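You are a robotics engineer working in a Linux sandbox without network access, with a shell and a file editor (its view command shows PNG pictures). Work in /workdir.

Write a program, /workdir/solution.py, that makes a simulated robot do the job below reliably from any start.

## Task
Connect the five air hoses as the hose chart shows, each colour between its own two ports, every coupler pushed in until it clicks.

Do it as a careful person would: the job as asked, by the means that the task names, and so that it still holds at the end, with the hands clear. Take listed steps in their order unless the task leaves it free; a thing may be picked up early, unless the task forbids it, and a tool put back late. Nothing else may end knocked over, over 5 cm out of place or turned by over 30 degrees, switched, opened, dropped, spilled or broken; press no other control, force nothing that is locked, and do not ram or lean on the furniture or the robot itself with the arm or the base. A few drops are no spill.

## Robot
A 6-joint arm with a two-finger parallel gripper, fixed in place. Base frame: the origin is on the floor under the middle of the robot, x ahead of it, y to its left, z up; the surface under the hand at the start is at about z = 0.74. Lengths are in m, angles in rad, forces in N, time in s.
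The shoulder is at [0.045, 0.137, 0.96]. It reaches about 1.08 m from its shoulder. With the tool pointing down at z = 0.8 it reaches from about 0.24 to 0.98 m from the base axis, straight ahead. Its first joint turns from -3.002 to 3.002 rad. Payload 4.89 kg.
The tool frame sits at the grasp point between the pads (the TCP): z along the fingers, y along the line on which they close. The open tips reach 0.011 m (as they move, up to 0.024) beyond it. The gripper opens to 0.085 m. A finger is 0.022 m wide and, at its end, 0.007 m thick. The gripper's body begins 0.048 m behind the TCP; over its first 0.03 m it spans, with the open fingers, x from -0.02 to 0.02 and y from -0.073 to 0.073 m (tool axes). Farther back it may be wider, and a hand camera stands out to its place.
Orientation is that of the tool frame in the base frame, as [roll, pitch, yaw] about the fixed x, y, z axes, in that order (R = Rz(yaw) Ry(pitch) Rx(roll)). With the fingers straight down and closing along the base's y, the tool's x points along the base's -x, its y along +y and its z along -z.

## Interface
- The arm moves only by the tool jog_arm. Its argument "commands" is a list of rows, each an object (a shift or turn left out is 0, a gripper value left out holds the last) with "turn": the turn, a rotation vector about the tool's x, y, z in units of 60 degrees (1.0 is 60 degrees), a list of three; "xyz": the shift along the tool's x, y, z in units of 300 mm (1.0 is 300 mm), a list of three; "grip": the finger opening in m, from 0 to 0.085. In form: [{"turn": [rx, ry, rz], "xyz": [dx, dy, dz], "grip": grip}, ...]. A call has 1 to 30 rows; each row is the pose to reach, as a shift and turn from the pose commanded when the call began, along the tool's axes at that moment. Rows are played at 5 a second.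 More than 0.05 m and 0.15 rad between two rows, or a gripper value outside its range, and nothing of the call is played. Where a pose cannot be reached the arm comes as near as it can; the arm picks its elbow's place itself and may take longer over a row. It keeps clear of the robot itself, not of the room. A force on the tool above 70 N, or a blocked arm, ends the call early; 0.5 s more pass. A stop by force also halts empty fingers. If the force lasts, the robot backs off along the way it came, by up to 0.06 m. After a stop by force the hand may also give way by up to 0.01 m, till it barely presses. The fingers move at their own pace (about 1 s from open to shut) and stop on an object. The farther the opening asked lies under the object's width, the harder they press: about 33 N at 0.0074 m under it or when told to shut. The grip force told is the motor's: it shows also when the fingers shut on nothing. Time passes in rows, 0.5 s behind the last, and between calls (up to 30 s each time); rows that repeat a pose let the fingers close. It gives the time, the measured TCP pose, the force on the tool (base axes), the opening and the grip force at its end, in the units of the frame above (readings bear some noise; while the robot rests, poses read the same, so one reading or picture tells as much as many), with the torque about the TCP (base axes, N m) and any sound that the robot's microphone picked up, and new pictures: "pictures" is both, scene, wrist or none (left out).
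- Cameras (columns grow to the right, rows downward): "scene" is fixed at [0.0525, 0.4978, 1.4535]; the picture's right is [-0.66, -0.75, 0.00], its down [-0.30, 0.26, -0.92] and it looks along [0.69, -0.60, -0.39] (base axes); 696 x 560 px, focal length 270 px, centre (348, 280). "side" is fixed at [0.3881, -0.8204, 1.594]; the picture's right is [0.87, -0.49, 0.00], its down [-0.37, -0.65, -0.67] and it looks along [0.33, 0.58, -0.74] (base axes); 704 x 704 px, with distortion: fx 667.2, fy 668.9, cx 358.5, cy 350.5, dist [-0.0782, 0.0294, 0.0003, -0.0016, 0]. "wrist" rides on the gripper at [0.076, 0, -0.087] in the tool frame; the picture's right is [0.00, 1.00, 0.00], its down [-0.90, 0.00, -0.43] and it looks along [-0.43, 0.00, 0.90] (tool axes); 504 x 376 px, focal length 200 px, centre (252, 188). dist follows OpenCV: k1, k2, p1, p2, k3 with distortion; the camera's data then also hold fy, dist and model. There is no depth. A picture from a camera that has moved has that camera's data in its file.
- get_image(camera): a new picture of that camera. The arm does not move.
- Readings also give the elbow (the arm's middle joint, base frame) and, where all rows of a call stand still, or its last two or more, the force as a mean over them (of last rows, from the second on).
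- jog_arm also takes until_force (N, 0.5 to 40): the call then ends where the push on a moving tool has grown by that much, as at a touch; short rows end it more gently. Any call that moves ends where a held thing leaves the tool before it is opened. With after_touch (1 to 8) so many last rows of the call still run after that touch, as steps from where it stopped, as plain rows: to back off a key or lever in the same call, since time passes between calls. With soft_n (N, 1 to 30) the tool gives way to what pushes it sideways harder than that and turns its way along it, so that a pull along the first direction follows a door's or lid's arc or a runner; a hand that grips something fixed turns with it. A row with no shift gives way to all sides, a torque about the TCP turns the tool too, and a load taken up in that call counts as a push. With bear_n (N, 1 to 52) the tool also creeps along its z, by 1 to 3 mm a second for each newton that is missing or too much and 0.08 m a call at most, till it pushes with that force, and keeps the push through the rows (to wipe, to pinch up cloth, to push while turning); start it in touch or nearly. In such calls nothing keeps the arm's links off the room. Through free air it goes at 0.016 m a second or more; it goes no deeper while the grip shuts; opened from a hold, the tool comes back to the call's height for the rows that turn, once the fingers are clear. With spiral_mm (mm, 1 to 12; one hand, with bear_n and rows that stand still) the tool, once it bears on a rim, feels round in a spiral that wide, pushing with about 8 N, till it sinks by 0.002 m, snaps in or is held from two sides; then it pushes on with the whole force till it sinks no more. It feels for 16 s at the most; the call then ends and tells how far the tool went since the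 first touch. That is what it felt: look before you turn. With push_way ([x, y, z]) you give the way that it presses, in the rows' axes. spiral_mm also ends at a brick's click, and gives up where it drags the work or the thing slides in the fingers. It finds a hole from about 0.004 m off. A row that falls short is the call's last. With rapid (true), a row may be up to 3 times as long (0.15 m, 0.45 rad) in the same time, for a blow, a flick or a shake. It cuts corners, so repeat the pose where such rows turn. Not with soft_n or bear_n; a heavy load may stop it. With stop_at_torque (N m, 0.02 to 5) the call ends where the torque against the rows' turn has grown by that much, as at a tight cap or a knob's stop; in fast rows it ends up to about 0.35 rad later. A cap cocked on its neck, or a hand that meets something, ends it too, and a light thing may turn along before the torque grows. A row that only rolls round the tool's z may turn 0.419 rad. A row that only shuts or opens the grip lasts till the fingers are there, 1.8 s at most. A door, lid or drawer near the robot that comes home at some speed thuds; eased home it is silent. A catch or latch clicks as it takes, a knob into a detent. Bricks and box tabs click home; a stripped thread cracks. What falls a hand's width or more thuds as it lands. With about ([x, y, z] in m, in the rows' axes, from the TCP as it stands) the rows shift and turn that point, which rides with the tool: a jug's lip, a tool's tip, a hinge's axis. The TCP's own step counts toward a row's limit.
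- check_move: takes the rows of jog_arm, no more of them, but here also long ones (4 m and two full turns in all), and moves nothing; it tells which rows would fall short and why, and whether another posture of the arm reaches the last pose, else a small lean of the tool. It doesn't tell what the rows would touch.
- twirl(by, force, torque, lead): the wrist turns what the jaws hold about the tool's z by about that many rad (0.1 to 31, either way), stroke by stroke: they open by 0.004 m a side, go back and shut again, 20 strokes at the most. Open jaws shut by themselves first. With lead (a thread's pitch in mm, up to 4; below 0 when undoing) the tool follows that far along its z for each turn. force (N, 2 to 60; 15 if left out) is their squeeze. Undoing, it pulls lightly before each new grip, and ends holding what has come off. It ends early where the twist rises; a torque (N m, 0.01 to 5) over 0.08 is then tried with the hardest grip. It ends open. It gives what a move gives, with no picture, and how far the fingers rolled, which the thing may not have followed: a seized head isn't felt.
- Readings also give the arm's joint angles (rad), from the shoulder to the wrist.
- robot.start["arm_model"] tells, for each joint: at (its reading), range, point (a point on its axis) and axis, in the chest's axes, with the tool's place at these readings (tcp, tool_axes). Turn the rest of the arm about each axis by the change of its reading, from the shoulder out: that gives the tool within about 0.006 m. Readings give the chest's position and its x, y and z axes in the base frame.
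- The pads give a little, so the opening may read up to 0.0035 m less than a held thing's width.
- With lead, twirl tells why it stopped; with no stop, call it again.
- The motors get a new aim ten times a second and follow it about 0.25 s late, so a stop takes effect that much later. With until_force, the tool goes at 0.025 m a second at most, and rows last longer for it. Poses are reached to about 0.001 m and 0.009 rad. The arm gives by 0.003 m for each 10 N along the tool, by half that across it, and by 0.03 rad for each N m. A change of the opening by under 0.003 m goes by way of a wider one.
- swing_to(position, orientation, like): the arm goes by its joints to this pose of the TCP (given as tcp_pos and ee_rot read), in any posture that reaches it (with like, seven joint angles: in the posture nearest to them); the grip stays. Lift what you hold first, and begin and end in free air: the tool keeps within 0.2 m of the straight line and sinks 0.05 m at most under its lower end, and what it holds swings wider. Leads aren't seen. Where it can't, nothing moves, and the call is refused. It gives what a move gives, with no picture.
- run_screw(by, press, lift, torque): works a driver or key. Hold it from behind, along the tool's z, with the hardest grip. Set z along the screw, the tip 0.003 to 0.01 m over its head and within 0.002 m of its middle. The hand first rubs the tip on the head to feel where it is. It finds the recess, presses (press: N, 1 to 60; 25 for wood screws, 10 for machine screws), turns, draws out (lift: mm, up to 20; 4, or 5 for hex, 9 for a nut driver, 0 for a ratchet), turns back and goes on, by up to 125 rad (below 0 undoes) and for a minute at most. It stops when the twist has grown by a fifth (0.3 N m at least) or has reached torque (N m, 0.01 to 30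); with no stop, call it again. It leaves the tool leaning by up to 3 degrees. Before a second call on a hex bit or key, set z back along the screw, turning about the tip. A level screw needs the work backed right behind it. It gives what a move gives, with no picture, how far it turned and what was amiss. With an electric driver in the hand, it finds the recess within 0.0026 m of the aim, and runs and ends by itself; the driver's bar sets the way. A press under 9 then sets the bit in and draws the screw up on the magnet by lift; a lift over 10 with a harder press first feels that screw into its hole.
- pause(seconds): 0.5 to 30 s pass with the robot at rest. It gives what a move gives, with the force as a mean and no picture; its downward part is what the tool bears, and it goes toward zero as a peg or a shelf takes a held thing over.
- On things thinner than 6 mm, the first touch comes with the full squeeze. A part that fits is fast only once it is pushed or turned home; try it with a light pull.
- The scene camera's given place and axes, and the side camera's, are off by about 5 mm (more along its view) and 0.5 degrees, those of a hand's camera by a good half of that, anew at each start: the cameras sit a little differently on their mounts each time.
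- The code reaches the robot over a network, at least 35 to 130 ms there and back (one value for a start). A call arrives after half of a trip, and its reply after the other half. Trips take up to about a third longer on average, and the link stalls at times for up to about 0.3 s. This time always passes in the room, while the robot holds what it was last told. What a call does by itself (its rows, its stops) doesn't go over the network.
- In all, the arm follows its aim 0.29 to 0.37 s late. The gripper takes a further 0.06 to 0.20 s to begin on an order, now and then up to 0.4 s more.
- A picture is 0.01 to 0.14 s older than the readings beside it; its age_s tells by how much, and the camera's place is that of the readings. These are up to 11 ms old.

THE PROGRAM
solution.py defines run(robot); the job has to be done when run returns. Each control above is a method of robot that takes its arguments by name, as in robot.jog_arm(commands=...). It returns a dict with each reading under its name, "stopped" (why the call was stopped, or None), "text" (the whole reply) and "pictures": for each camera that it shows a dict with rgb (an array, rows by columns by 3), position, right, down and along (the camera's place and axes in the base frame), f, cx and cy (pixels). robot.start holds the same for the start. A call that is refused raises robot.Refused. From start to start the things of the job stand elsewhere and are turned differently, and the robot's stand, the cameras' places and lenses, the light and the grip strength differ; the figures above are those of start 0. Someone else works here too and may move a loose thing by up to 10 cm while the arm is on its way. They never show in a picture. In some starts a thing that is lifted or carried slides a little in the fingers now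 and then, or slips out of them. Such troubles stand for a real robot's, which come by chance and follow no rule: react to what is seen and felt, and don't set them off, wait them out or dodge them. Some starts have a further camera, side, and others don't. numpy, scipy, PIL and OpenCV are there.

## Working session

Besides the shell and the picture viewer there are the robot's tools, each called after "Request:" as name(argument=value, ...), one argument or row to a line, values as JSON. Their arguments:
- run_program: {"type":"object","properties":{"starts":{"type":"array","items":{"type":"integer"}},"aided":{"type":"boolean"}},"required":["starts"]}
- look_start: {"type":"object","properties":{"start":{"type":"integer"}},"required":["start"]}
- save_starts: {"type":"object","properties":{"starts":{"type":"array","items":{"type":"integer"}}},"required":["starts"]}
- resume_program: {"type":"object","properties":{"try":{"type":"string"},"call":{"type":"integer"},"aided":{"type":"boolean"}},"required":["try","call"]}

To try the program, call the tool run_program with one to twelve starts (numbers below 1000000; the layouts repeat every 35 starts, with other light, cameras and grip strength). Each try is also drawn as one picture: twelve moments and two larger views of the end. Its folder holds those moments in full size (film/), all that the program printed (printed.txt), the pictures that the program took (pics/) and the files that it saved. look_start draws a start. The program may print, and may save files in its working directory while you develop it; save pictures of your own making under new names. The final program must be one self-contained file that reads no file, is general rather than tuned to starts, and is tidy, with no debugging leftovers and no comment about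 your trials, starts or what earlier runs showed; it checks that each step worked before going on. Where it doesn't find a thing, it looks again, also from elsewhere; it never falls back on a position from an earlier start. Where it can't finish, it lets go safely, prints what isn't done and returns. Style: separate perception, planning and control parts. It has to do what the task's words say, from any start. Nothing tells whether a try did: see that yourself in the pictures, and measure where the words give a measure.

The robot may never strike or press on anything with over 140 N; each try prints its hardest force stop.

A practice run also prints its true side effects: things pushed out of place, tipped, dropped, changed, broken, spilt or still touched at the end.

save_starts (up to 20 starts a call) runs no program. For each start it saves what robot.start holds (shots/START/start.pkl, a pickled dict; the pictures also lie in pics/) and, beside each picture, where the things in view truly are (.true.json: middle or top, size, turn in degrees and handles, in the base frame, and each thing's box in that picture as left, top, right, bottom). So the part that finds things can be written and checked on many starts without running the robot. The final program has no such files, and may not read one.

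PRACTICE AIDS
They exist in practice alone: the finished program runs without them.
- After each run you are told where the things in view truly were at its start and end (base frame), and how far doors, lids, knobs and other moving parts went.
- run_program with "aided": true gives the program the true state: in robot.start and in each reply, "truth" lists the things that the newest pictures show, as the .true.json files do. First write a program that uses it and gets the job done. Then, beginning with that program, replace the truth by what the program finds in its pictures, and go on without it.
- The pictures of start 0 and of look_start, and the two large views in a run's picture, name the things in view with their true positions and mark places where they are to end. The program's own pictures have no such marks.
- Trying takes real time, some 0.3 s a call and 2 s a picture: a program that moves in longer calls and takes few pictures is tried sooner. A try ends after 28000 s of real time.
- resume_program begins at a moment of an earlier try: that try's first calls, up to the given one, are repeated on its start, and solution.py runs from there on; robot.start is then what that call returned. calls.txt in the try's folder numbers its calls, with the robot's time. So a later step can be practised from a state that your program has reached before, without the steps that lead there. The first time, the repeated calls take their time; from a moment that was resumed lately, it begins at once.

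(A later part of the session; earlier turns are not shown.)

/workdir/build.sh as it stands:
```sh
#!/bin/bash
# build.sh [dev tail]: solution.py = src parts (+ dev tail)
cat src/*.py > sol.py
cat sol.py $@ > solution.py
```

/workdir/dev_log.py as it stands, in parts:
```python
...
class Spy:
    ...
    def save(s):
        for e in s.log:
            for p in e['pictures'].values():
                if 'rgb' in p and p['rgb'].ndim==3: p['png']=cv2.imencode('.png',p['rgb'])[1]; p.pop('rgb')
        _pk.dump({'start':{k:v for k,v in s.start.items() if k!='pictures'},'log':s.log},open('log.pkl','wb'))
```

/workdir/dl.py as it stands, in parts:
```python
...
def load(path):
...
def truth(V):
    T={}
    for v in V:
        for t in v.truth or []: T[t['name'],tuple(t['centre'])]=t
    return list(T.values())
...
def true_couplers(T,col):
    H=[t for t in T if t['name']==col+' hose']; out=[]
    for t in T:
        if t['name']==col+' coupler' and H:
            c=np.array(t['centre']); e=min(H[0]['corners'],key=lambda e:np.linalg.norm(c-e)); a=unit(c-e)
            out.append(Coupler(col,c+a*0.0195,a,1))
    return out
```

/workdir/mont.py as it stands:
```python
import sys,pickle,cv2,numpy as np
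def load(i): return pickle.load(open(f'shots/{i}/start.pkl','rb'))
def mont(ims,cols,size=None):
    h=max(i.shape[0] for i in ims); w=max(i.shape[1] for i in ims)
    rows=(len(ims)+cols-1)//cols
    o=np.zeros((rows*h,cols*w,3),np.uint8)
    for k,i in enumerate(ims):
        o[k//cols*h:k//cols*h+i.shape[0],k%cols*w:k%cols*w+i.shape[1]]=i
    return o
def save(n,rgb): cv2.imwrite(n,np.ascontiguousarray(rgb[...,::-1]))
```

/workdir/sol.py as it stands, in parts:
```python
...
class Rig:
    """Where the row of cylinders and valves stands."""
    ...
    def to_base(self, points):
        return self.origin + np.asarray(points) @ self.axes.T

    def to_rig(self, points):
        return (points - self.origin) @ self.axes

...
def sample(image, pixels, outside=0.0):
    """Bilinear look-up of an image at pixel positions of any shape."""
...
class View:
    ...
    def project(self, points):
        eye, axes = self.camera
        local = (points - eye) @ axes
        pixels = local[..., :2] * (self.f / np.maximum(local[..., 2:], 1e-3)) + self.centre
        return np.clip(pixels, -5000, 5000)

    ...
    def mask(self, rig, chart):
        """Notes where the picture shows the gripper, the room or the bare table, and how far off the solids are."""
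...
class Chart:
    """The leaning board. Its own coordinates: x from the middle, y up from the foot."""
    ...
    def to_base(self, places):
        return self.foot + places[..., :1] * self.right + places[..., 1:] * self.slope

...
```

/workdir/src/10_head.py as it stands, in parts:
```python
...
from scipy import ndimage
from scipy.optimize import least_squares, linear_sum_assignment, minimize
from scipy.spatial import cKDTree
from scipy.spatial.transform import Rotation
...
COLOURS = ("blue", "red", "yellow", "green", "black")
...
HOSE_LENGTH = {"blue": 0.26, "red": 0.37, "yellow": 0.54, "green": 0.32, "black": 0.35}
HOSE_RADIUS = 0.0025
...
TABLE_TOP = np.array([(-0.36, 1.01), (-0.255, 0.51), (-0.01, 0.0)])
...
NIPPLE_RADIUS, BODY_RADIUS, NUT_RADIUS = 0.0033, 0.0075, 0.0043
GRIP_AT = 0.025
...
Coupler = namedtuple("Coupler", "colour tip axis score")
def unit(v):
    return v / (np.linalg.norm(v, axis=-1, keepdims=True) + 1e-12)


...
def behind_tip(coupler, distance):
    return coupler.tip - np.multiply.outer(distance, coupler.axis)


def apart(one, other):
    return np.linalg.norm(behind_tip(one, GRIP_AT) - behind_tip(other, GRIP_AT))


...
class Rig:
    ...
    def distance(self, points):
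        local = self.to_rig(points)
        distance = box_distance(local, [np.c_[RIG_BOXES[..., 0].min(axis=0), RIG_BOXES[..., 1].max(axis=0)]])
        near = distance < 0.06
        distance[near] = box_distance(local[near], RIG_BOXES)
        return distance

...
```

View /workdir/start0/pics/000_side.png

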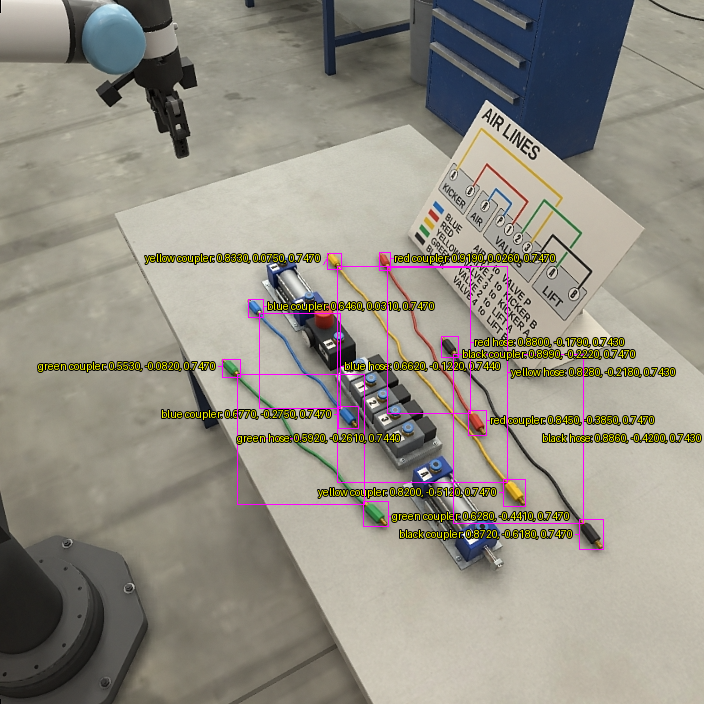

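```bash
cd /workdir && ls runs | tr '\n' ' '; ls runs/009_start136 runs/009_start136/film; cat t8.py dl.py cr.py ev.py tr.py; df -h . | tail -1
```

```text
003_start0 004_start0 004_start10 004_start23 004_start30 005_start0 006_start10 006_start12 006_start14 006_start24 006_start27 006_start29 006_start30 006_start32 006_start34 006_start4 007_start0 008_start0 009_start105 009_start107 009_start110 009_start111 009_start112 009_start115 009_start117 009_start120 009_start132 009_start135 009_start136 009_start138 010_start1 010_start11 010_start13 010_start16 010_start3 010_start4 010_start8 010_start9 runs/009_start136:
cal.pkl
calls.txt
chart.pkl
film
film.png
log.pkl
log.txt
pics
printed.txt
solution.py

runs/009_start136/film:
00_0s.png
01_35s.png
02_65s.png
03_135s.png
04_170s.png
05_269s.png
06_351s.png
07_514s.png
08_652s.png
09_921s.png
10_1089s.png
11_1211s.png
from dl import *
import glob
R=sorted(glob.glob('runs/009_*')+glob.glob('runs/010_*')); out={}
for r in R:
    D,V,rig,m=load(r); ch=Chart(*pickle.load(open(r+'/chart.pkl','rb')))
    S=[v for v in V if v.tag=='survey'][:9]
    for v in S: v.mask(rig,ch)
    T={}
    for v in S:
        for t in v.truth: T[t['name'],tuple(t['centre'])]=t
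    out[r]=dict(rig=(rig.origin,rig.yaw),chart=(ch.foot,ch.yaw),T=list(T.values()),clouds={c:hose_cloud(S,c,rig,ch,rig.to_base((.31,0,0)),.7) for c in COLOURS},start=D['start'])
    del D,V,S
pickle.dump(out,open('clouds.pkl','wb'))
print([t for t in out[R[0]]['T'] if t['name']=='black hose'][0])
ims=[]
for r,e in out.items():
    rig=Rig(*e['rig']); im=np.full((250,500,3),255,np.uint8)
    for c,k in zip(COLOURS,((0,120,255),(255,0,0),(230,180,0),(0,180,0),(0,0,0))):
        cl=e['clouds'][c]; p=rig.to_rig(cl); px=((p[:,0]+.12)*560).astype(int).clip(0,499); py=((.3-p[:,1])*480).astype(int).clip(0,249)
        hi=p[:,2]>.018; im[py[hi],px[hi]]=(np.array(k)+2*np.array((255,200,255)))//3; im[py[~hi],px[~hi]]=k
    cv2.putText(im,r[9:],(2,12),0,.45,(255,0,255)); ims.append(im)
save('v/a.png',mont(ims[:12],3))
from sol import *
import pickle,time,os,sys
from mont import mont,save
def load(path):
    D=pickle.load(open(path+'/log.pkl','rb')); m=Mount(); V=[]
    for e in D['log']:
        if 'wrist' not in e['pictures']: continue
        p=e['pictures']['wrist']; p['rgb']=cv2.imdecode(p['png'],1)
        v=View(p,Pose(np.array(e['tcp_pos']),Rotation.from_euler('xyz',e['ee_rot']).as_matrix()),e['opening'],m); v.tag=e['tag']; v.truth=e.get('truth'); v.e=e; V.append(v)
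    m.white=table_colour(V[0])
    if os.path.exists(path+'/cal.pkl'): o,y,m.shift,m.twist=pickle.load(open(path+'/cal.pkl','rb')); rig=Rig(o,y)
    else:
        rig=calibrate(V[2:7],find_rig(V[0]),m); pickle.dump((rig.origin,rig.yaw,m.shift,m.twist),open(path+'/cal.pkl','wb'))
    return D,V,rig,m
SURVEY=[f'runs/006_start{s}' for s in (4,10,12,14,24,27,29,30,32,34)]
def truth(V):
    T={}
    for v in V:
        for t in v.truth or []: T[t['name'],tuple(t['centre'])]=t
    return list(T.values())
def paint(v):
    o=np.full(v.rgb.shape,255.)
    for k,c in dict(black=(0,0,0),navy=(120,0,160),blue=(0,120,255),red=(255,0,0),green=(0,200,0),yellow=(255,200,0)).items():
        a=v.maps[k][...,None]; o=o*(1-a)+a*np.array(c)
    return o.astype(np.uint8)
def true_couplers(T,col):
    H=[t for t in T if t['name']==col+' hose']; out=[]
    for t in T:
        if t['name']==col+' coupler' and H:
            c=np.array(t['centre']); e=min(H[0]['corners'],key=lambda e:np.linalg.norm(c-e)); a=unit(c-e)
            out.append(Coupler(col,c+a*0.0195,a,1))
    return out
# cr.py cols RUN:cam:call[,call..] ... -> v/a.png   (nearest picture of that camera at or after the call)
from dl import *
ims=[]; C={}
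for a in sys.argv[2:]:
    r,cam,calls=a.split(':'); import glob; r=glob.glob(f'runs/*{r}')[-1] if '_' in r else sorted(glob.glob(f'runs/*_start{r}'))[-1]
    if r not in C: C={r:pickle.load(open(r+'/log.pkl','rb'))}
    for c in calls.split(','):
        e=next((e for e in C[r]['log'] if cam in e['pictures'] and e['call']>=int(c)),None)
        if e is None: continue
        im=cv2.imdecode(e['pictures'][cam]['png'],1)
        if cam=='side': im=np.ascontiguousarray(im[170:546,120:624])
        cv2.putText(im,f"{r.split('start')[1]} {e['call']} {e['tag']}",(5,20),0,.6,(255,0,255),2); ims.append(im)
save('v/a.png',mont(ims,int(sys.argv[1])))
# ev.py RUNDIR... : compact event list
import sys,re
for d in sys.argv[1:]:
    out=[]
    for l in open(d+'/log.txt'):
        w=l.split()
        if len(w)<3: continue
        if w[2]=='bring': m=re.search(r'C\((\w+) .*?\) (\d) (L|None)',l); out.append(f"{m[1][:3]}{m[2]}{'F' if m[3]=='L' else ''}@{w[0]}")
        elif w[2]=='recover': out.append(f"[{w[0]} {l.split('[',1)[1].split(']')[0][-28:]}]")
        elif w[2]=='FOLLOW': out.append('SPIRAL' if 'spiral_mm' in l else 'STOP')
        elif w[2]=='real': out.append(f't={w[1]} real={float(w[3]):.0f}')
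        elif 'Error' in l: out.append(l.strip()[:100])
    print(d.split('start')[1],' '.join(out))
# tr.py RUN colour : true coupler middles (rig mm) whenever they change
from dl import *
D=pickle.load(open(sys.argv[1]+'/log.pkl','rb')); o,y,_,_=pickle.load(open(sys.argv[1]+'/cal.pkl','rb')); rig=Rig(o,y)
lo,hi=(int(sys.argv[3]),int(sys.argv[4])) if len(sys.argv)>3 else (0,1e9)
last=None
for e in D['log']:
    T=e.get('truth') or []
    if not lo<=e['call']<=hi: continue
    if sys.argv[2]=='chart': c=[np.r_[rig.to_rig(np.array(t['centre']))*1e3] for t in T if 'chart' in t['name']]; n=1
    else: c=sorted([rig.to_rig(np.array(t['centre']))*1e3 for t in T if t['name']==sys.argv[2]+' coupler'],key=lambda p:p[0]); n=2
    if len(c)==n:
        c=np.array(c)
        if last is None or np.abs(c-last).max()>1.5: print(e['call'],e['tag'],c.round().astype(int).tolist()); last=c
/dev/vda        252G  3.6G   78G   5% /
```

```bash
cd /workdir
cat > t9.py <<'E'
from dl import *
import glob
R=sorted(glob.glob('runs/009_*')+glob.glob('runs/010_*')); out={}
for r in R:
    D,V,rig,m=load(r); ch=Chart(*pickle.load(open(r+'/chart.pkl','rb')))
    S=[v for v in V if v.tag=='survey'][:9]
    T=truth(S)
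    for v in S: v.e=v.truth=None
    out[r[9:]]=dict(rig=rig,chart=ch,T=T,views=S,start=D['start'])
    del D,V
pickle.dump(out,open('surv.pkl','wb'))
E
python3 t9.py; ls -la surv.pkl
cat > t10.py <<'E'
from dl import *
import warnings; warnings.simplefilter('ignore')
O=pickle.load(open('surv.pkl','rb')); ims=[]
for r in sys.argv[1:]:
    e=O['start'+r]; rig,ch,S=e['rig'],e['chart'],e['views']
    uu,vv=np.meshgrid(np.arange(-.2,.85,.0015),np.arange(.34,-.24,-.0015)); grid=rig.to_base(np.stack([uu,vv,uu*0+.003],-1))
    inks=[]; t=time.time()
    for v in S:
        v.mask(rig,ch); im=v.rgb.astype(np.float32)+2
        bg=cv2.morphologyEx(cv2.blur(im,(3,3)),cv2.MORPH_CLOSE,np.ones((15,15),np.uint8))
        px=v.project(grid); ink=sample(1-im/bg,px); ink[sample(v.plain,px)<.9]=np.nan; inks.append(ink)
    ink=np.nanmedian(inks,axis=0); print(time.time()-t)
    im=(255*(1-1.3*np.nan_to_num(ink,nan=.1)).clip(0,1)).astype(np.uint8); cv2.putText(im,r,(2,12),0,.45,(255,0,255)); ims.append(im)
save('v/a.png',mont(ims,2))
E
python3 t10.py 110 111 138 115 120 117
```

```text
-rw-r--r-- 1 agent agent 102591939 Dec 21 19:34 surv.pkl
3.602632761001587
2.9798026084899902
2.729524612426758
3.4117889404296875
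3.6020498275756836
2.894472360610962
```

View /workdir/v/a.png

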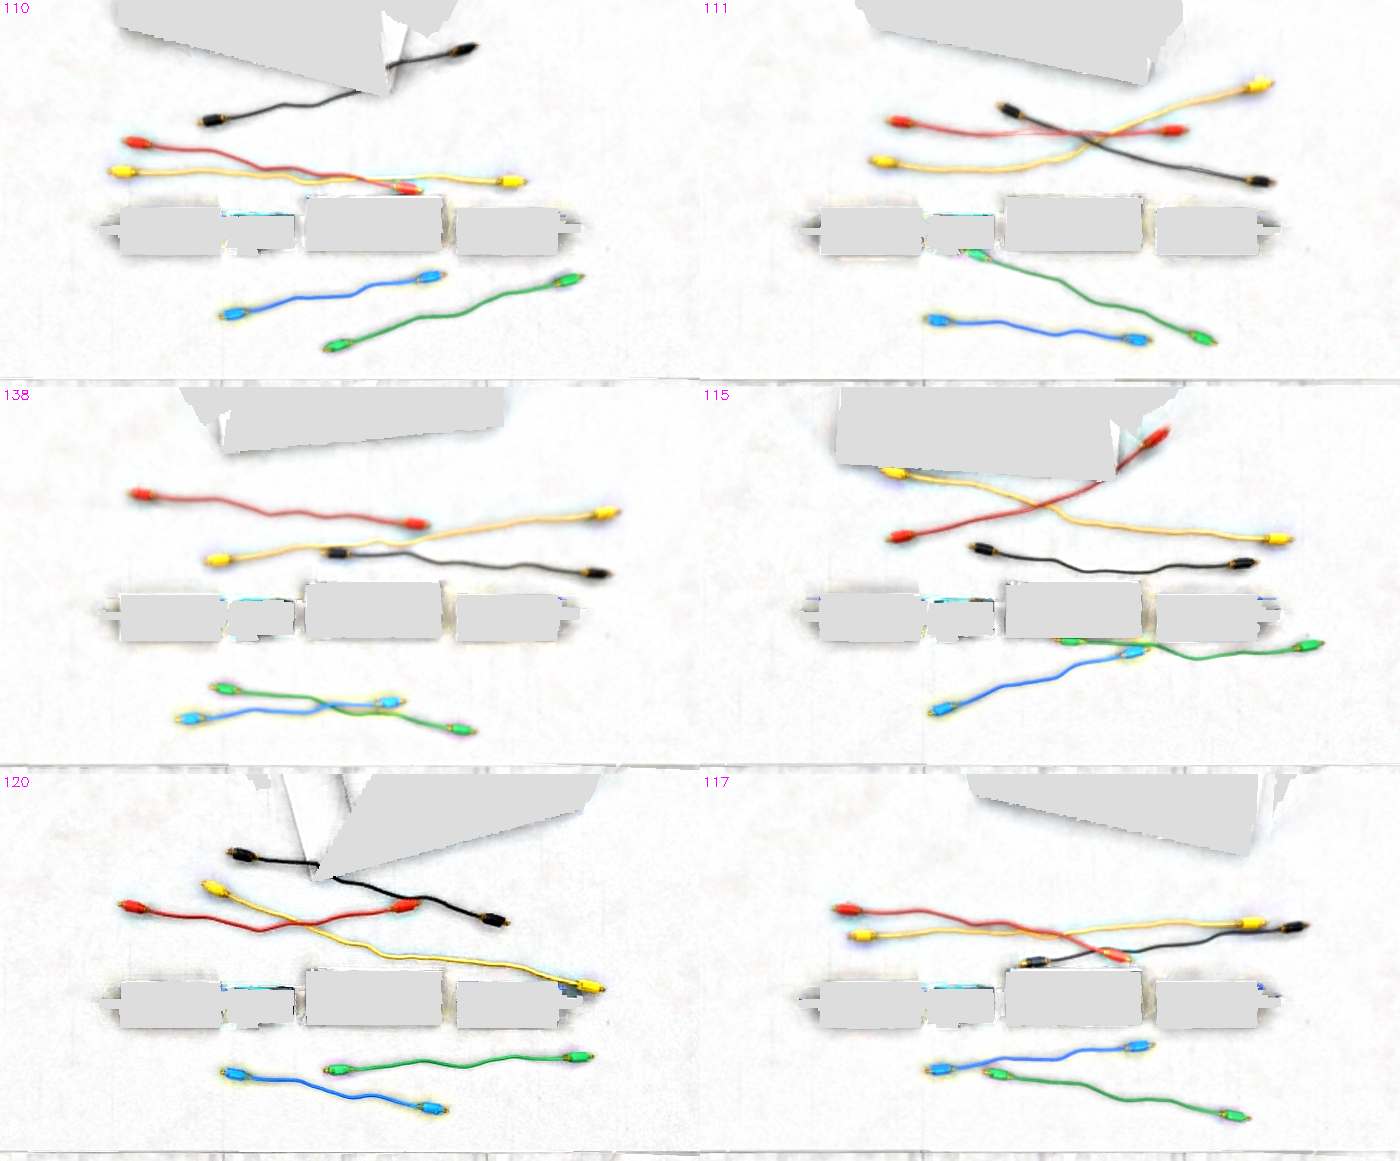

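```bash
cd /workdir
python3 - <<'E'
import re,glob
for d in sorted(glob.glob('runs/009_*')):
    L=open(d+'/log.txt').read().split('\n'); pend=None
    for l in L:
        m=re.search(r' bring \[C\((\w+) .*L\((\S+) p(\d) \[(.*?)\]',l)
        if m: pend=(m[1],m[3],[round(float(x)) for x in m[4].split()][:2])
        m=re.search(r' inspect .*C\((\w+) \[(.*?)\] \[(.*?)\]',l)
        if m and pend and m[1]==pend[0]:
            if pend[2][1]<0: print(d[-3:],*pend,'->',[round(float(x)) for x in m[2].split()],m[3])
            pend=None
E
python3 - <<'E'
from dl import *
import glob
for d in sorted(glob.glob('runs/009_*')):
    D=pickle.load(open(d+'/log.pkl','rb')); o,y,_,_=pickle.load(open(d+'/cal.pkl','rb')); rig=Rig(o,y); last={}
    for e in D['log']:
        for t in e.get('truth') or []:
            if t['name'].endswith(' hose') and all(c[2]>0.81 and abs(rig.to_rig(np.array(c))[1])<.01 for c in t['corners']): last[t['name'][:3]]=t
    if d.endswith('136'): print(last['blu'])
    print(d[-3:],{k:(rig.to_rig(np.array(t['centre']))*1e3).round().astype(int).tolist()[1:] for k,t in last.items()})
E
```

```text
105 green 5 [610, -115] -> [635, -76, 2]  0.75 -0.49 -0.45
105 blue 2 [412, -113] -> [438, -52, 2]  0.68 -0.3  -0.67
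107 blue 2 [412, -113] -> [434, -55, 1]  0.64 -0.36 -0.68
107 green 5 [610, -115] -> [635, -95, 2]  0.76 -0.49 -0.43
110 green 5 [610, -115] -> [633, -71, 2]  0.73 -0.55 -0.41
110 blue 3 [96, -118] -> [63, -57, 2] -0.73 -0.34 -0.6 
117 green 5 [610, -115] -> [630, -87, 2]  0.69 -0.6  -0.41
117 blue 2 [412, -113] -> [438, -50, 2]  0.67 -0.28 -0.69
132 green 5 [610, -115] -> [639, -91, 2]  0.83 -0.37 -0.41
132 blue 2 [412, -113] -> [428, -53, 2]  0.57 -0.35 -0.75
136 green 5 [610, -115] -> [640, -78, 2]  0.8  -0.4  -0.46
136 blue 2 [412, -113] -> [440, -57, 2]  0.71 -0.34 -0.61
105 {'red': [18, 160], 'bla': [16, 160], 'gre': [13, 157]}
107 {'red': [17, 177], 'bla': [19, 158], 'gre': [12, 157]}
110 {'red': [17, 157], 'gre': [11, 158], 'blu': [7, 147]}
111 {}
112 {}
115 {}
117 {'red': [17, 160], 'gre': [13, 158]}
120 {'red': [18, 160], 'yel': [46, 147]}
132 {'red': [18, 160], 'bla': [18, 157], 'gre': [9, 158], 'blu': [4, 149]}
135 {'red': [19, 160]}Traceback (most recent call last):
  File "<stdin>", line 8, in <module>
KeyError: 'blu'
```

```bash
cd /workdir && python3 - <<'E'
from dl import *
a=cv2.imread('runs/009_start136/film/11_1211s.png')[...,::-1]; print(a.shape)
D,V,rig,m=load('runs/009_start136'); 
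L=[v for v in V if v.tag=='inspect'][-8:]
print([v.e['call'] for v in L])
save('v/a.png',mont([cv2.resize(a,(504,376))]+[v.rgb for v in L[:2]]+[v.rgb for v in V[-9:] if v.tag.startswith('held')][-3:],3))
E
```

```text
(400, 640, 3)
[542, 545, 548, 551, 583, 586, 589, 592]
```

View /workdir/v/a.png

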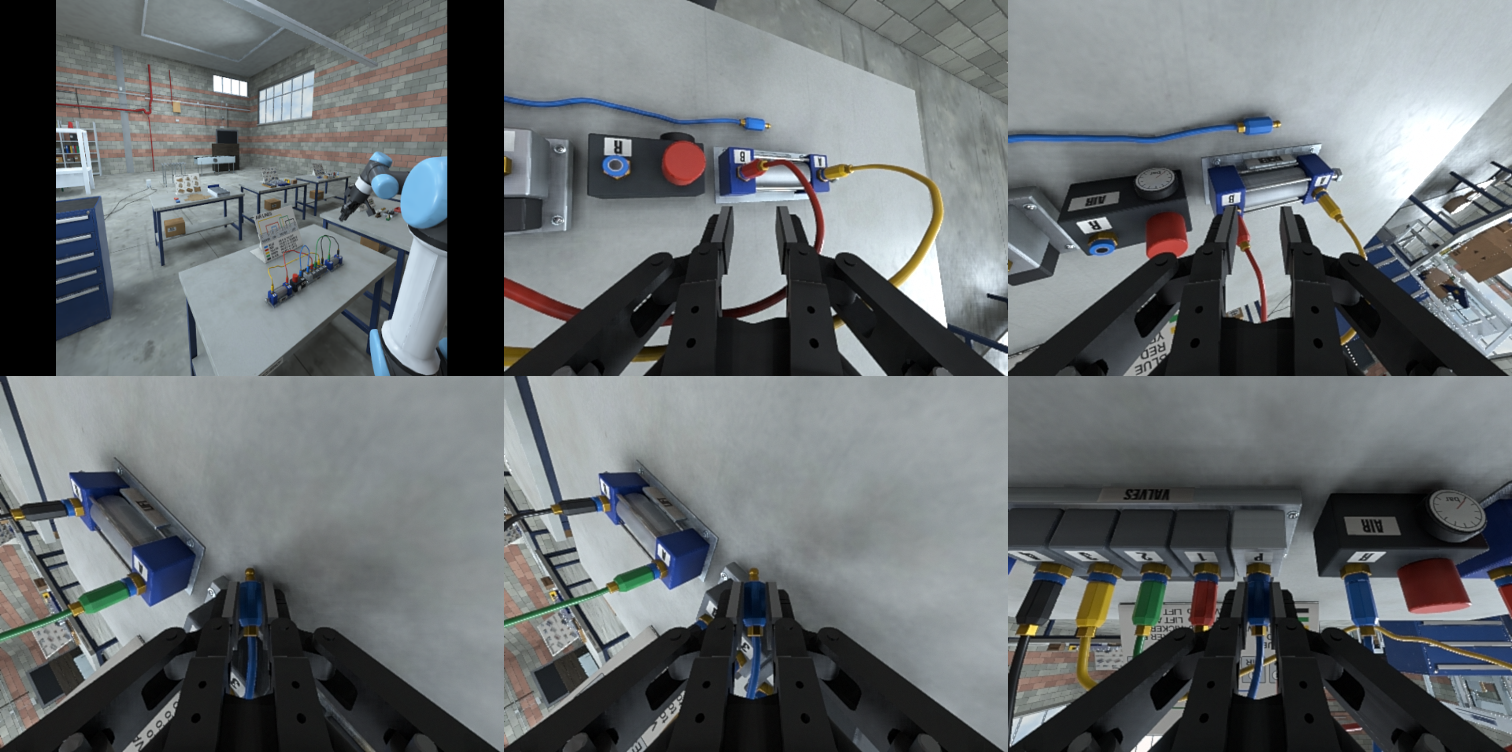

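```bash
cd /workdir && cp -r src src_old && cat > src/28_trace.py <<'E'
# How much of the red, green and blue light each hose takes away.
INKS = unit(np.array([(0.9, 0.58, 0.2), (0.35, 0.9, 0.9), (0.2, 0.38, 0.95), (0.9, 0.5, 0.8), (1.0, 1.0, 1.0)]))
CELL, LINE_STEP = 0.002, 0.005


def lying_hoses(views, rig, chart):
    """For each colour, the points of the table that a hose of that colour covers."""
    (u_low, u_high), (v_low, v_high), _ = TABLE_TOP
    u, v = np.meshgrid(np.arange(u_low + 0.015, u_high - 0.015, CELL), np.arange(v_low + 0.015, v_high - 0.1, CELL))
    grid = rig.to_base(np.stack([u, v, np.full_like(u, HOSE_RADIUS)], axis=-1))
    inks = []
    for view in views:
        image, pixels = view.rgb.astype(np.float32) + 2, view.project(grid)
        bare = cv2.morphologyEx(cv2.blur(image, (3, 3)), cv2.MORPH_CLOSE, np.ones((17, 17), np.uint8))
        inks.append(np.where(sample(view.plain, pixels)[..., None] > 0.9, sample(1 - image / bare, pixels), np.inf))
    inks = np.sort(inks, axis=0)
    count = np.isfinite(inks).sum(axis=0, keepdims=True)
    ink = np.mean([np.take_along_axis(inks, k, axis=0)[0] for k in (np.maximum(count - 1, 0) // 2, count // 2)], axis=0)
    ink[count[0] < 2] = 0
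    kind, strength, gap = (ink @ INKS.T).argmax(axis=-1), ink.max(axis=-1), rig.distance(grid)
    covered = {}
    for i, colour in enumerate(COLOURS):
        least, margin = (0.38, 0.01) if colour == "black" else (0.24, 0.003)
        labels = ndimage.label((kind == i) & (strength > least) & (gap > margin), np.ones((3, 3)))[0]
        covered[colour] = grid[(labels > 0) & (np.bincount(labels.ravel())[labels] * CELL ** 2 > 1.5e-4)]
    return covered


def centre_line(points):
    """The line from end to end through the largest group of the points, or None."""
    if len(points) < 100:
        return None
    tree = cKDTree(points)
    nodes = np.array([points[near].mean(axis=0) for near in tree.query_ball_point(points[::3], 0.008)])
    gaps = np.linalg.norm(nodes[:, None] - nodes, axis=-1) + 1e-6
    links = np.where(gaps < 0.1, gaps * np.sqrt(1 + gaps / 0.01), 0)
    groups = csgraph.connected_components(links)[1]
    end = np.argmax(groups == np.bincount(groups).argmax())
    for _ in range(2):
        far, before = csgraph.dijkstra(links, indices=end, return_predecessors=True)
        end = np.where(np.isfinite(far), far, -1).argmax()
    path = [end]
    while before[path[-1]] >= 0:
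        path.append(before[path[-1]])
    run = np.r_[0, np.cumsum(np.linalg.norm(np.diff(nodes[path], axis=0), axis=1))]
    line = np.array([np.interp(np.arange(0, run[-1], LINE_STEP), run, column) for column in nodes[path].T]).T
    return line if len(line) > 16 else None


def end_coupler(colour, line, table):
    """About where the coupler lies at which the line begins."""
    axis = unit(line[1] - line[7])
    tip = line[1] + axis * (0.009 if colour == "yellow" else 0.019)
    return Coupler(colour, np.r_[tip[:2], table + BODY_RADIUS], axis, 1.0)


E
sed -i 's/^from scipy.spatial import cKDTree/from scipy.sparse import csgraph\nfrom scipy.spatial import cKDTree/; s/least_squares, linear_sum_assignment, minimize/least_squares, minimize/' src/10_head.py; ./build.sh
cat > t11.py <<'E'
from dl import *
O=pickle.load(open('surv.pkl','rb')); ims=[]; E={c:[] for c in COLOURS}; out={}
for r in list(O):
    e=O.pop(r); rig,ch,S=e['rig'],e['chart'],e['views']; S=S[:3]+S[6:]
    for v in S: v.mask(rig,ch)
    t=time.time(); cov=lying_hoses(S,rig,ch); lines={c:centre_line(cov[c]) for c in COLOURS}; t=time.time()-t
    out[r]=dict(rig=rig,chart=ch,cov=cov,lines=lines,start=e['start'],T=e['T'])
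    im=np.full((200,375,3),255,np.uint8)
    for c,k in zip(COLOURS,((0,120,255),(255,0,0),(230,180,0),(0,180,0),(0,0,0))):
        f=lambda p:np.c_[(rig.to_rig(p)[:,0]+.2)*350,(.33-rig.to_rig(p)[:,1])*350].astype(np.int32).clip(0,[374,199])
        px=f(cov[c]); im[px[:,1],px[:,0]]=k
        L=lines[c]
        if L is None: print(r,c,'NONE'); continue
        for q in f(L[[0,-1]]): cv2.circle(im,q.tolist(),7,k)
        T=true_couplers(e['T'],c)
        for l in (L,L[::-1]):
            g=end_coupler(c,l,rig.table); tc=min(T,key=lambda t:apart(t,g)); d=g.tip-tc.tip
            x=[d@tc.axis*1e3,np.cross(tc.axis,behind_tip(g,GRIP_AT)-behind_tip(tc,GRIP_AT))[2]*1e3,np.degrees(np.arccos(g.axis@tc.axis)),(len(L)*LINE_STEP-HOSE_LENGTH[c])*1e3]; E[c].append(x)
            if abs(x[0])>8 or abs(x[1])>6 or x[2]>16: print(r,c,np.round(x))
        m=ch.distance(L).min()
        if m<.015: print(r,c,'chart',round(m,3))
    cv2.putText(im,r,(2,12),0,.45,(255,0,255)); ims.append(im)
print(t)
for c in E: print(c,np.median(E[c],0).round(1),np.std(E[c],0).round(1))
pickle.dump(out,open('lines.pkl','wb'))
save('v/a.png',mont(ims,4))
E
python3 t11.py
```

```text
start105 blue [-143.   90.    7.  -20.]
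start105 red [12.  4.  2. 90.]
start105 black [ 9.  1.  3. 85.]
start107 red [ 9. -3.  4. 85.]
start107 black [ -46. -101.   79.  165.]
start110 red [ 9. -6.  6. 85.]
start110 black chart -0.022
start111 blue [ 4. -7. 14. 75.]
start111 red [122.  50.   2. 215.]
start111 black [ 8. -1.  5. 75.]
start112 red [ 9.  1.  3. 90.]
start112 red [11. -1.  3. 90.]
start112 black [11.  2.  1. 85.]
start115 red [ 8. -2.  7. 95.]
start115 red [15.  1.  2. 95.]
start115 red chart -0.007
start115 yellow chart 0.008
start115 green [10.  1.  5. 80.]
start115 black [12.  2.  4. 80.]
start117 blue [ 1. -6.  5. 75.]
start117 red [ 9.  3. 12. 95.]
start117 red [ 8. -8.  5. 95.]
start117 yellow [-4. -7.  6. 90.]
start117 black [11.  1.  4. 90.]
start117 black [ 8.  5.  2. 90.]
start120 red [10. -6.  7. 90.]
start120 red [ 8.  2.  7. 90.]
start120 green [ 9.  2.  0. 80.]
start120 black [10.  2.  1. 90.]
start120 black chart -0.015
start132 blue [-10. -90.  79. 150.]
start132 red [10.  7.  5. 90.]
start132 red [ 9.  2.  7. 90.]
start135 red [11. -1.  2. 90.]
start135 black [-131.    8.   33.  -55.]
start136 red [ 8.  1.  1. 90.]
start136 red [10. -2.  1. 90.]
start136 black [  59. -102.    9.  205.]
start138 red [ 9.  5.  0. 90.]
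start138 red [10. -3.  1. 90.]
start138 yellow [-0.  7.  1. 90.]
start138 black [ 8.  1.  7. 80.]
start1 red [11. -4.  7. 95.]
start1 red [10.  3.  1. 95.]
start1 black [13.  4.  1. 90.]
start11 red [ 9. -1.  2. 90.]
start11 red [ 9.  1.  0. 90.]
start11 black [11. -1.  3. 90.]
start13 red [ 9.  2.  1. 90.]
start13 black [ 8.  3.  1. 80.]
start13 black chart 0.011
start16 red [ 9. -3.  2. 90.]
start16 black [ 9.  0.  1. 80.]
start3 blue [-126.   77.   92.   45.]
start3 red [12. -3.  1. 95.]
start3 red [11.  2.  1. 95.]
start3 black [12.  2.  1. 90.]
start4 red [10. -1. 14. 80.]
start4 yellow [-120.  -53.   88.   45.]
start4 black [  5. -73.  22. 125.]
start8 black [ 9.  3.  2. 85.]
start9 yellow [-2.  6.  1. 90.]
start9 yellow [-1. -6.  2. 90.]
start9 black [10.  5.  3. 85.]
start9 black [ 5. -8.  6. 85.]
0.5563952922821045
blue [ 0.9 -0.2  3.9 70. ] [29.6 23.6 18.  27.6]
red [ 9.   0.1  2.3 90. ] [18.   8.4  3.1 27.6]
yellow [-0.6 -0.2  2.3 90. ] [18.8  9.  13.5 10.6]
green [ 4.1 -1.4  4.3 80. ] [2.5 2.2 2.8 2.9]
black [ 6.7  0.3  2.8 85. ] [24.7 24.8 13.1 45.8]
```

View /workdir/v/a.png

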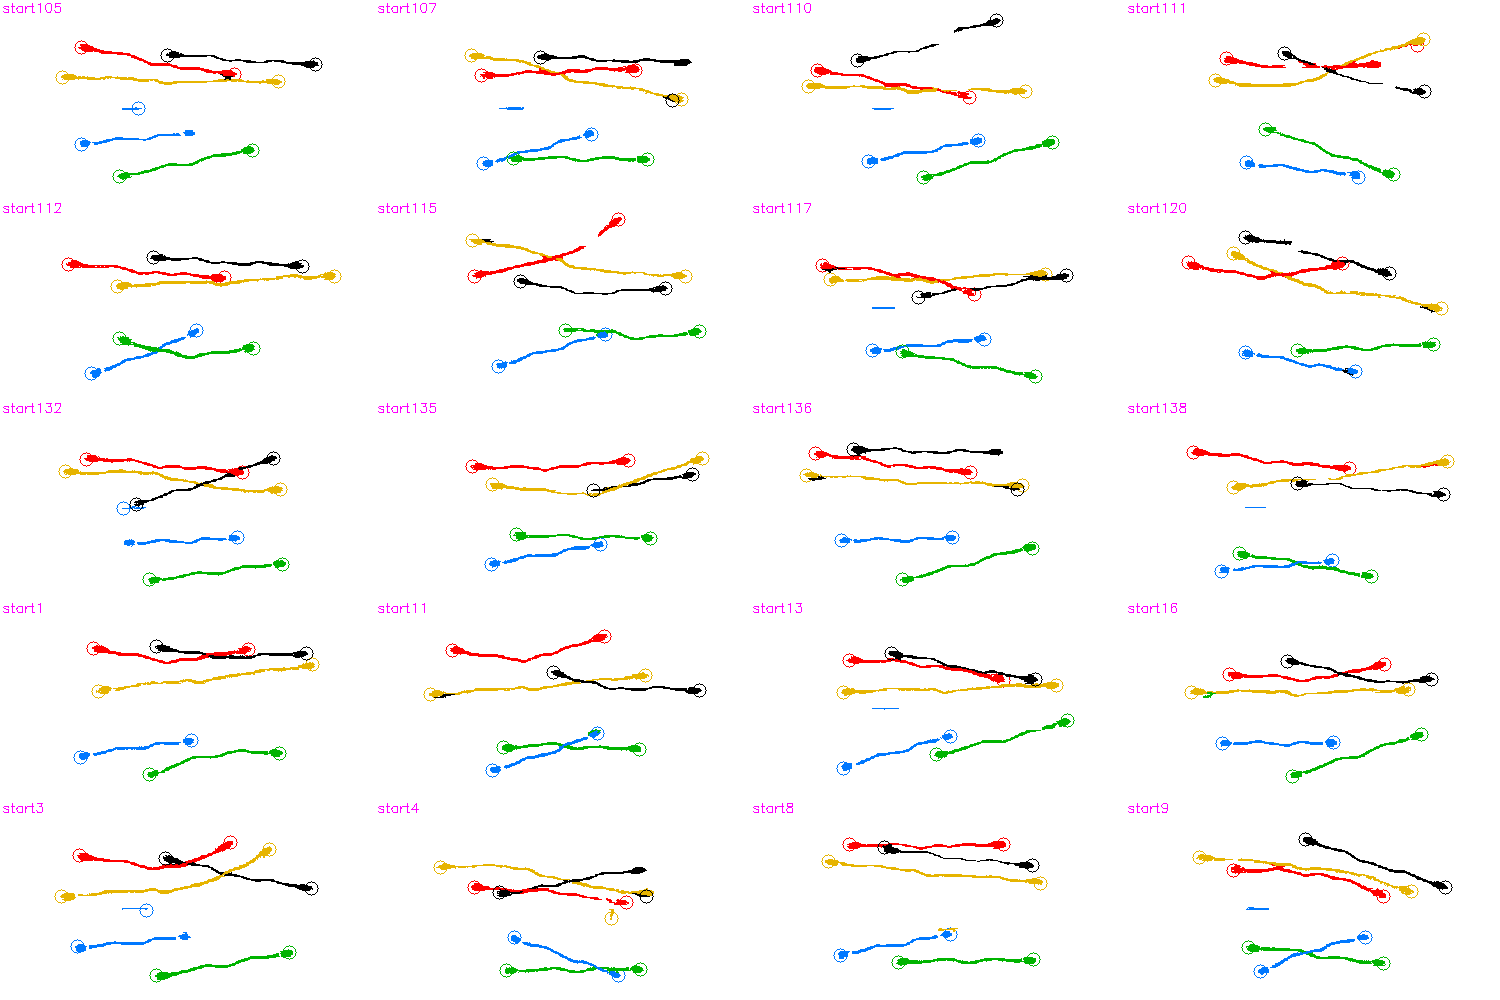

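```bash
cd /workdir && python3 - <<'E'
s=open('src/28_trace.py').read()
a=s.index("def lying_hoses"); b=s.index("def centre_line")
s=s[:a]+'''def table_ink(views, grid):
    """By the median of the views: the share of the light that things on the table take away; inf if hidden."""
    inks = []
    for view in views:
        image, pixels = view.rgb.astype(np.float32) + 2, view.project(grid)
        bare = cv2.morphologyEx(cv2.blur(image, (3, 3)), cv2.MORPH_CLOSE, np.ones((17, 17), np.uint8))
        inks.append(np.where(sample(view.plain, pixels)[..., None] > 0.9, sample(1 - image / bare, pixels), np.inf))
    inks = np.sort(inks, axis=0)
    count = np.isfinite(inks).sum(axis=0, keepdims=True)
    middles = [np.take_along_axis(inks, index, axis=0)[0] for index in ((count - 1) // 2, count // 2)]
    return np.where(count[0] > 1, np.mean(middles, axis=0), np.inf)


def lying_hoses(views, rig):
    """For each colour, the points of the table that its hose covers."""
    (u_low, u_high), (v_low, v_high), _ = TABLE_TOP
    u, v = np.meshgrid(np.arange(u_low + 0.015, u_high - 0.015, CELL), np.arange(v_low + 0.015, v_high - 0.1, CELL))
    grid = rig.to_base(np.stack([u, v, np.full_like(u, HOSE_RADIUS)], axis=-1))
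    ink, gap, around = table_ink(views, grid), rig.distance(grid), np.ones((3, 3), bool)
    not_bare = ndimage.binary_dilation(ink.max(axis=-1) > 0.15, around) & (gap > 0.003)
    ink[np.isinf(ink)] = 0
    kind = np.where((ink.max(axis=-1) > 0.24) & (gap > 0.003), (ink @ INKS.T).argmax(axis=-1), -1)
    kind[(kind == COLOURS.index("black")) & ((ink.max(axis=-1) < 0.38) | (gap < 0.01))] = -1
    covered = {}
    for i, colour in enumerate(COLOURS):
        pieces = ndimage.label(kind == i, around)[0]
        fringe = ndimage.binary_dilation((kind >= 0) & (kind != i), iterations=2)
        area = np.bincount(pieces[~fringe], minlength=pieces.max() + 1) * CELL ** 2
        hose = (pieces > 0) & (area[pieces] > 1e-4)
        groups = ndimage.label(ndimage.binary_dilation(hose, around, 25, not_bare), around)[0]
        covered[colour] = grid[hose & (groups == np.bincount(groups[hose], minlength=1).argmax())]
    return covered


'''+s[b:]
a=s.index("    links = np.where"); b=s.index("    for _ in range(2)")
s=s[:a]+"    links, end = gaps * np.sqrt(1 + gaps / 0.01), 0\n"+s[b:]
s=s.replace("end = np.where(np.isfinite(far), far, -1).argmax()","end = far.argmax()").replace("through the largest group of the points, or None","through a hose's points, or None if they are too few").replace("else 0.019","else 0.013")
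open('src/28_trace.py','w').write(s)
E
./build.sh; sed -i 's/lying_hoses(S,rig,ch)/lying_hoses(S,rig)/; s/abs(x\[0\])>8 or abs(x\[1\])>6/abs(x[0])>10 or abs(x[1])>8/' t11.py; python3 t11.py; sed -n 1,200p dev_e2.py | head -70
```

```text
start110 black chart -0.022
start115 red chart -0.007
start115 yellow chart 0.008
start120 black chart -0.014
start135 black [-212.    1.  179. -145.]
start13 black chart 0.011
start4 blue [-11.   0.  11.  70.]
start4 yellow [-120.  -53.   88.   45.]
0.6499428749084473
blue [-5.1  0.1  3.4 70. ] [2.4 2.  3.1 2.7]
red [ 3.  -0.2  2.4 90. ] [2.7 3.  3.1 3.8]
yellow [-0.2 -0.4  2.1 90. ] [18.8  9.1 13.5 10.6]
green [-1.8 -1.   4.3 80. ] [2.5 1.8 2.8 2.9]
black [ 2.   0.5  2.7 85. ] [33.4  2.3 27.5 50.1]

def _plug(self, held, port):
    arm=self.arm; rig=self.scene.rig; ring=rig.ports[port]; spy=_J['spy']
    rng=np.random.default_rng(int(abs(spy.start['pictures']['wrist']['position'][0]*1e6+spy.start['pictures']['wrist']['rgb'][:20].sum()))%100000)
    down=lambda: (arm.pose.R.T@-UP).tolist()
    def depth(): return (ring[2]-in_base(arm.pose,held).tip[2])*1e3
    def st(): t=rig.to_rig(in_base(arm.pose,held).tip)*1e3-PORTS[port]*1e3; return f"({t[0]:.1f},{t[1]:.1f},{-t[2]:.1f})F{np.round(arm.force@rig.axes,1).tolist()}c{arm.clicks}"
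    def seat():
        c=arm.clicks
        arm.reach(self.planner.above_port(held,port,0.004)); arm.shift(-0.022*UP,step=0.003,until_force=20)
        if arm.clicks==c: arm.follow([arm.pose]*3,bear_n=25,spiral_mm=5,push_way=down())
        return arm.clicks>c
    def regrip():
        arm.ease(); arm.set_grip(0.021); arm.reach(self.planner.above_port(held,port,-SEATED_DEPTH)); arm.set_grip(0.0)
    if not seat(): _log('X noseat'); raise KeyboardInterrupt
    regrip(); o=[]
    for k in range(9):
        arm.shift(0.002*UP); arm.rest(0.5); o.append(f"{depth():.1f}:{arm.force[2]:.0f}")
        if depth()<4: break
    _log('X pull',*o); arm.shift(0.016*UP,step=0.003)
    for trial in range(11):
        if trial: arm.shift(0.024*UP,step=0.003)
        method='ABCD'[rng.integers(4)]
        du,dv,tilt=[(0,s*a,0) for s in (-1,1) for a in (1,1.5,2,2.5,3.5)][rng.integers(10)] if rng.random()<0.6 else ((rng.choice([-2.5,-1.5,1.5,2.5]),0,0) if rng.random()<0.5 else (0,0,rng.choice([-8,-4,4,8])))
        c=arm.clicks
        arm.reach(upright_pose(held,ring+0.004*UP+1e-3*(du*rig.along+dv*rig.back),-rig.back,np.radians(tilt)*rig.along)); o=[st()]
        if method=='A': arm.shift(-0.022*UP,step=0.003,until_force=20); o.append(st())
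        if method=='B':
            arm.shift(-0.016*UP,step=0.002,until_force=4); o.append(st())
            for k in range(4):
                if arm.clicks==c:
                    arm.shift(-0.003*UP); arm.rest(0.5); o.append(st())
        if method=='C':
            try: arm.shift(-0.022*UP,step=0.003,until_force=20,soft_n=1.5)
            except spy.Refused as e: o.append(str(e)[:80]); arm.shift(-0.021*UP,step=0.0015,soft_n=1.5)
            o.append(st())
        if method=='D':
            arm.shift(-0.003*UP); arm.follow([arm.pose]*3,bear_n=25,spiral_mm=5,push_way=down()); o.append(st())
        ok=arm.clicks>c
        T=[t['centre'] for t in spy.get_image(camera='wrist')['truth'] if t['name']==held.colour+' coupler']
        z=min(T,key=lambda t:np.linalg.norm(t-ring))[2] if T else 0
        _log('X',method,du,dv,tilt,'OK' if ok else 'NO',z,*o)
        if not ok:
            arm.ease(); arm.shift((depth()*1e-3+0.004)*UP,step=0.003)
            if not seat(): _log('X noseat'); raise KeyboardInterrupt
        regrip()
    raise KeyboardInterrupt
Job.plug=_plug
```

```bash
cd /workdir && sed -i 's/(gap > 0.003), (ink @ INKS.T)/(gap > 0.006), (ink @ INKS.T)/' src/28_trace.py && grep -h 'X pull' runs/010_*/log.txt; grep -h 'X D' runs/010_*/log.txt | head -5 | cut -c1-200;  grep -h 'FOLLOW' runs/010_start1/log.txt | head -2 | cut -c1-600
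python3 - <<'E'
import pickle,numpy as np
from sol import *
L=pickle.load(open('lay.pkl','rb')); e=L[0]; print({k:type(v) for k,v in e.items()}); print(e['chart'] if not isinstance(e['chart'],dict) else e['chart'])
print(np.round([[*e['rig'].origin[:2],np.degrees(e['rig'].yaw)] for e in L.values()],2).T.tolist() if hasattr(e['rig'],'origin') else e['rig'])
E
```

```text
98 183 X pull 10.6:-7 8.7:-9 3.9:-3
100 173 X pull 11.0:-4 11.0:-9 9.4:-9 8.2:-9 1.3:-1
101 179 X pull 10.7:-4 9.8:-9 7.7:-9 3.4:-1
99 193 X pull 11.5:-3 11.3:-8 7.8:-9 1.2:-1
100 186 X pull 10.4:-4 8.9:-9 4.7:-7 1.2:-0
102 193 X pull 10.7:-2 10.7:-5 9.7:-9 7.6:-9 0.7:-1
97 174 X pull 10.9:-6 8.9:-9 3.9:-2
100 184 X pull 10.8:-4 9.9:-9 7.6:-9 2.1:-1
261 375 X D 0 2 0 OK 0.805 (0.4,2.2,-4.3)F[0.4, -0.0, 0.1]c8 (-0.4,1.1,12.0)F[-0.1, -2.4, 9.4]c9
299 422 X D 0 -1 0 OK 0.805 (-1.0,-0.8,-4.5)F[-0.1, -0.2, -0.5]c10 (-0.4,0.8,10.9)F[0.7, -0.6, 8.8]c11
194 288 X D -2.5 0 0 OK 0.804 (-1.8,1.2,-3.5)F[-0.1, 0.2, -0.3]c6 (0.6,3.4,11.5)F[-0.2, -1.3, 10.7]c7
131 214 X D 0 1.5 0 OK 0.805 (-0.3,0.9,-4.6)F[-0.2, -0.6, -0.2]c2 (0.1,1.1,10.8)F[0.5, -1.8, 8.1]c3
220 314 X D 0 -1.5 0 OK 0.805 (0.5,-0.3,-3.5)F[-0.1, 0.3, -0.4]c6 (0.4,1.4,10.8)F[0.8, -0.2, 8.6]c7
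260 375 FOLLOW {'bear_n': 25, 'spiral_mm': 5, 'push_way': [0.7649733813008374, 0.002313886305150781, 0.6440577395166761]} wrist_force: [0.4, 0.6, 1.1] | mean force: [-2.42, 0.13, 9.35] | opening: 0.0147 | the tool went since the first touch: [-0.0029, 0.0008, -0.0115] | heard: snap | stopped in row 3: it sank and bears again, or is held from two sides; the commanded pose is now the measured one
298 422 FOLLOW {'bear_n': 25, 'spiral_mm': 5, 'push_way': [0.76625997428787, 0.00026173255143670704, 0.6425306088432087]} wrist_force: [0.2, -0.3, 0.8] | mean force: [-0.64, -0.74, 8.77] | opening: 0.0149 | the tool went since the first touch: [-0.0011, 0.0003, -0.0089] | heard: snap | stopped in row 3: it sank and bears again, or is held from two sides; the commanded pose is now the measured one
{'rig': <class 'tuple'>, 'C': <class 'list'>, 'chart': <class 'tuple'>, 'start': <class 'dict'>}
(array([ 0.98863225, -0.12994958,  0.742     ]), np.float64(-1.6231562043547265))
(array([0.72715121, 0.06298888, 0.74      ]), np.float64(-1.5707963267948966))
```

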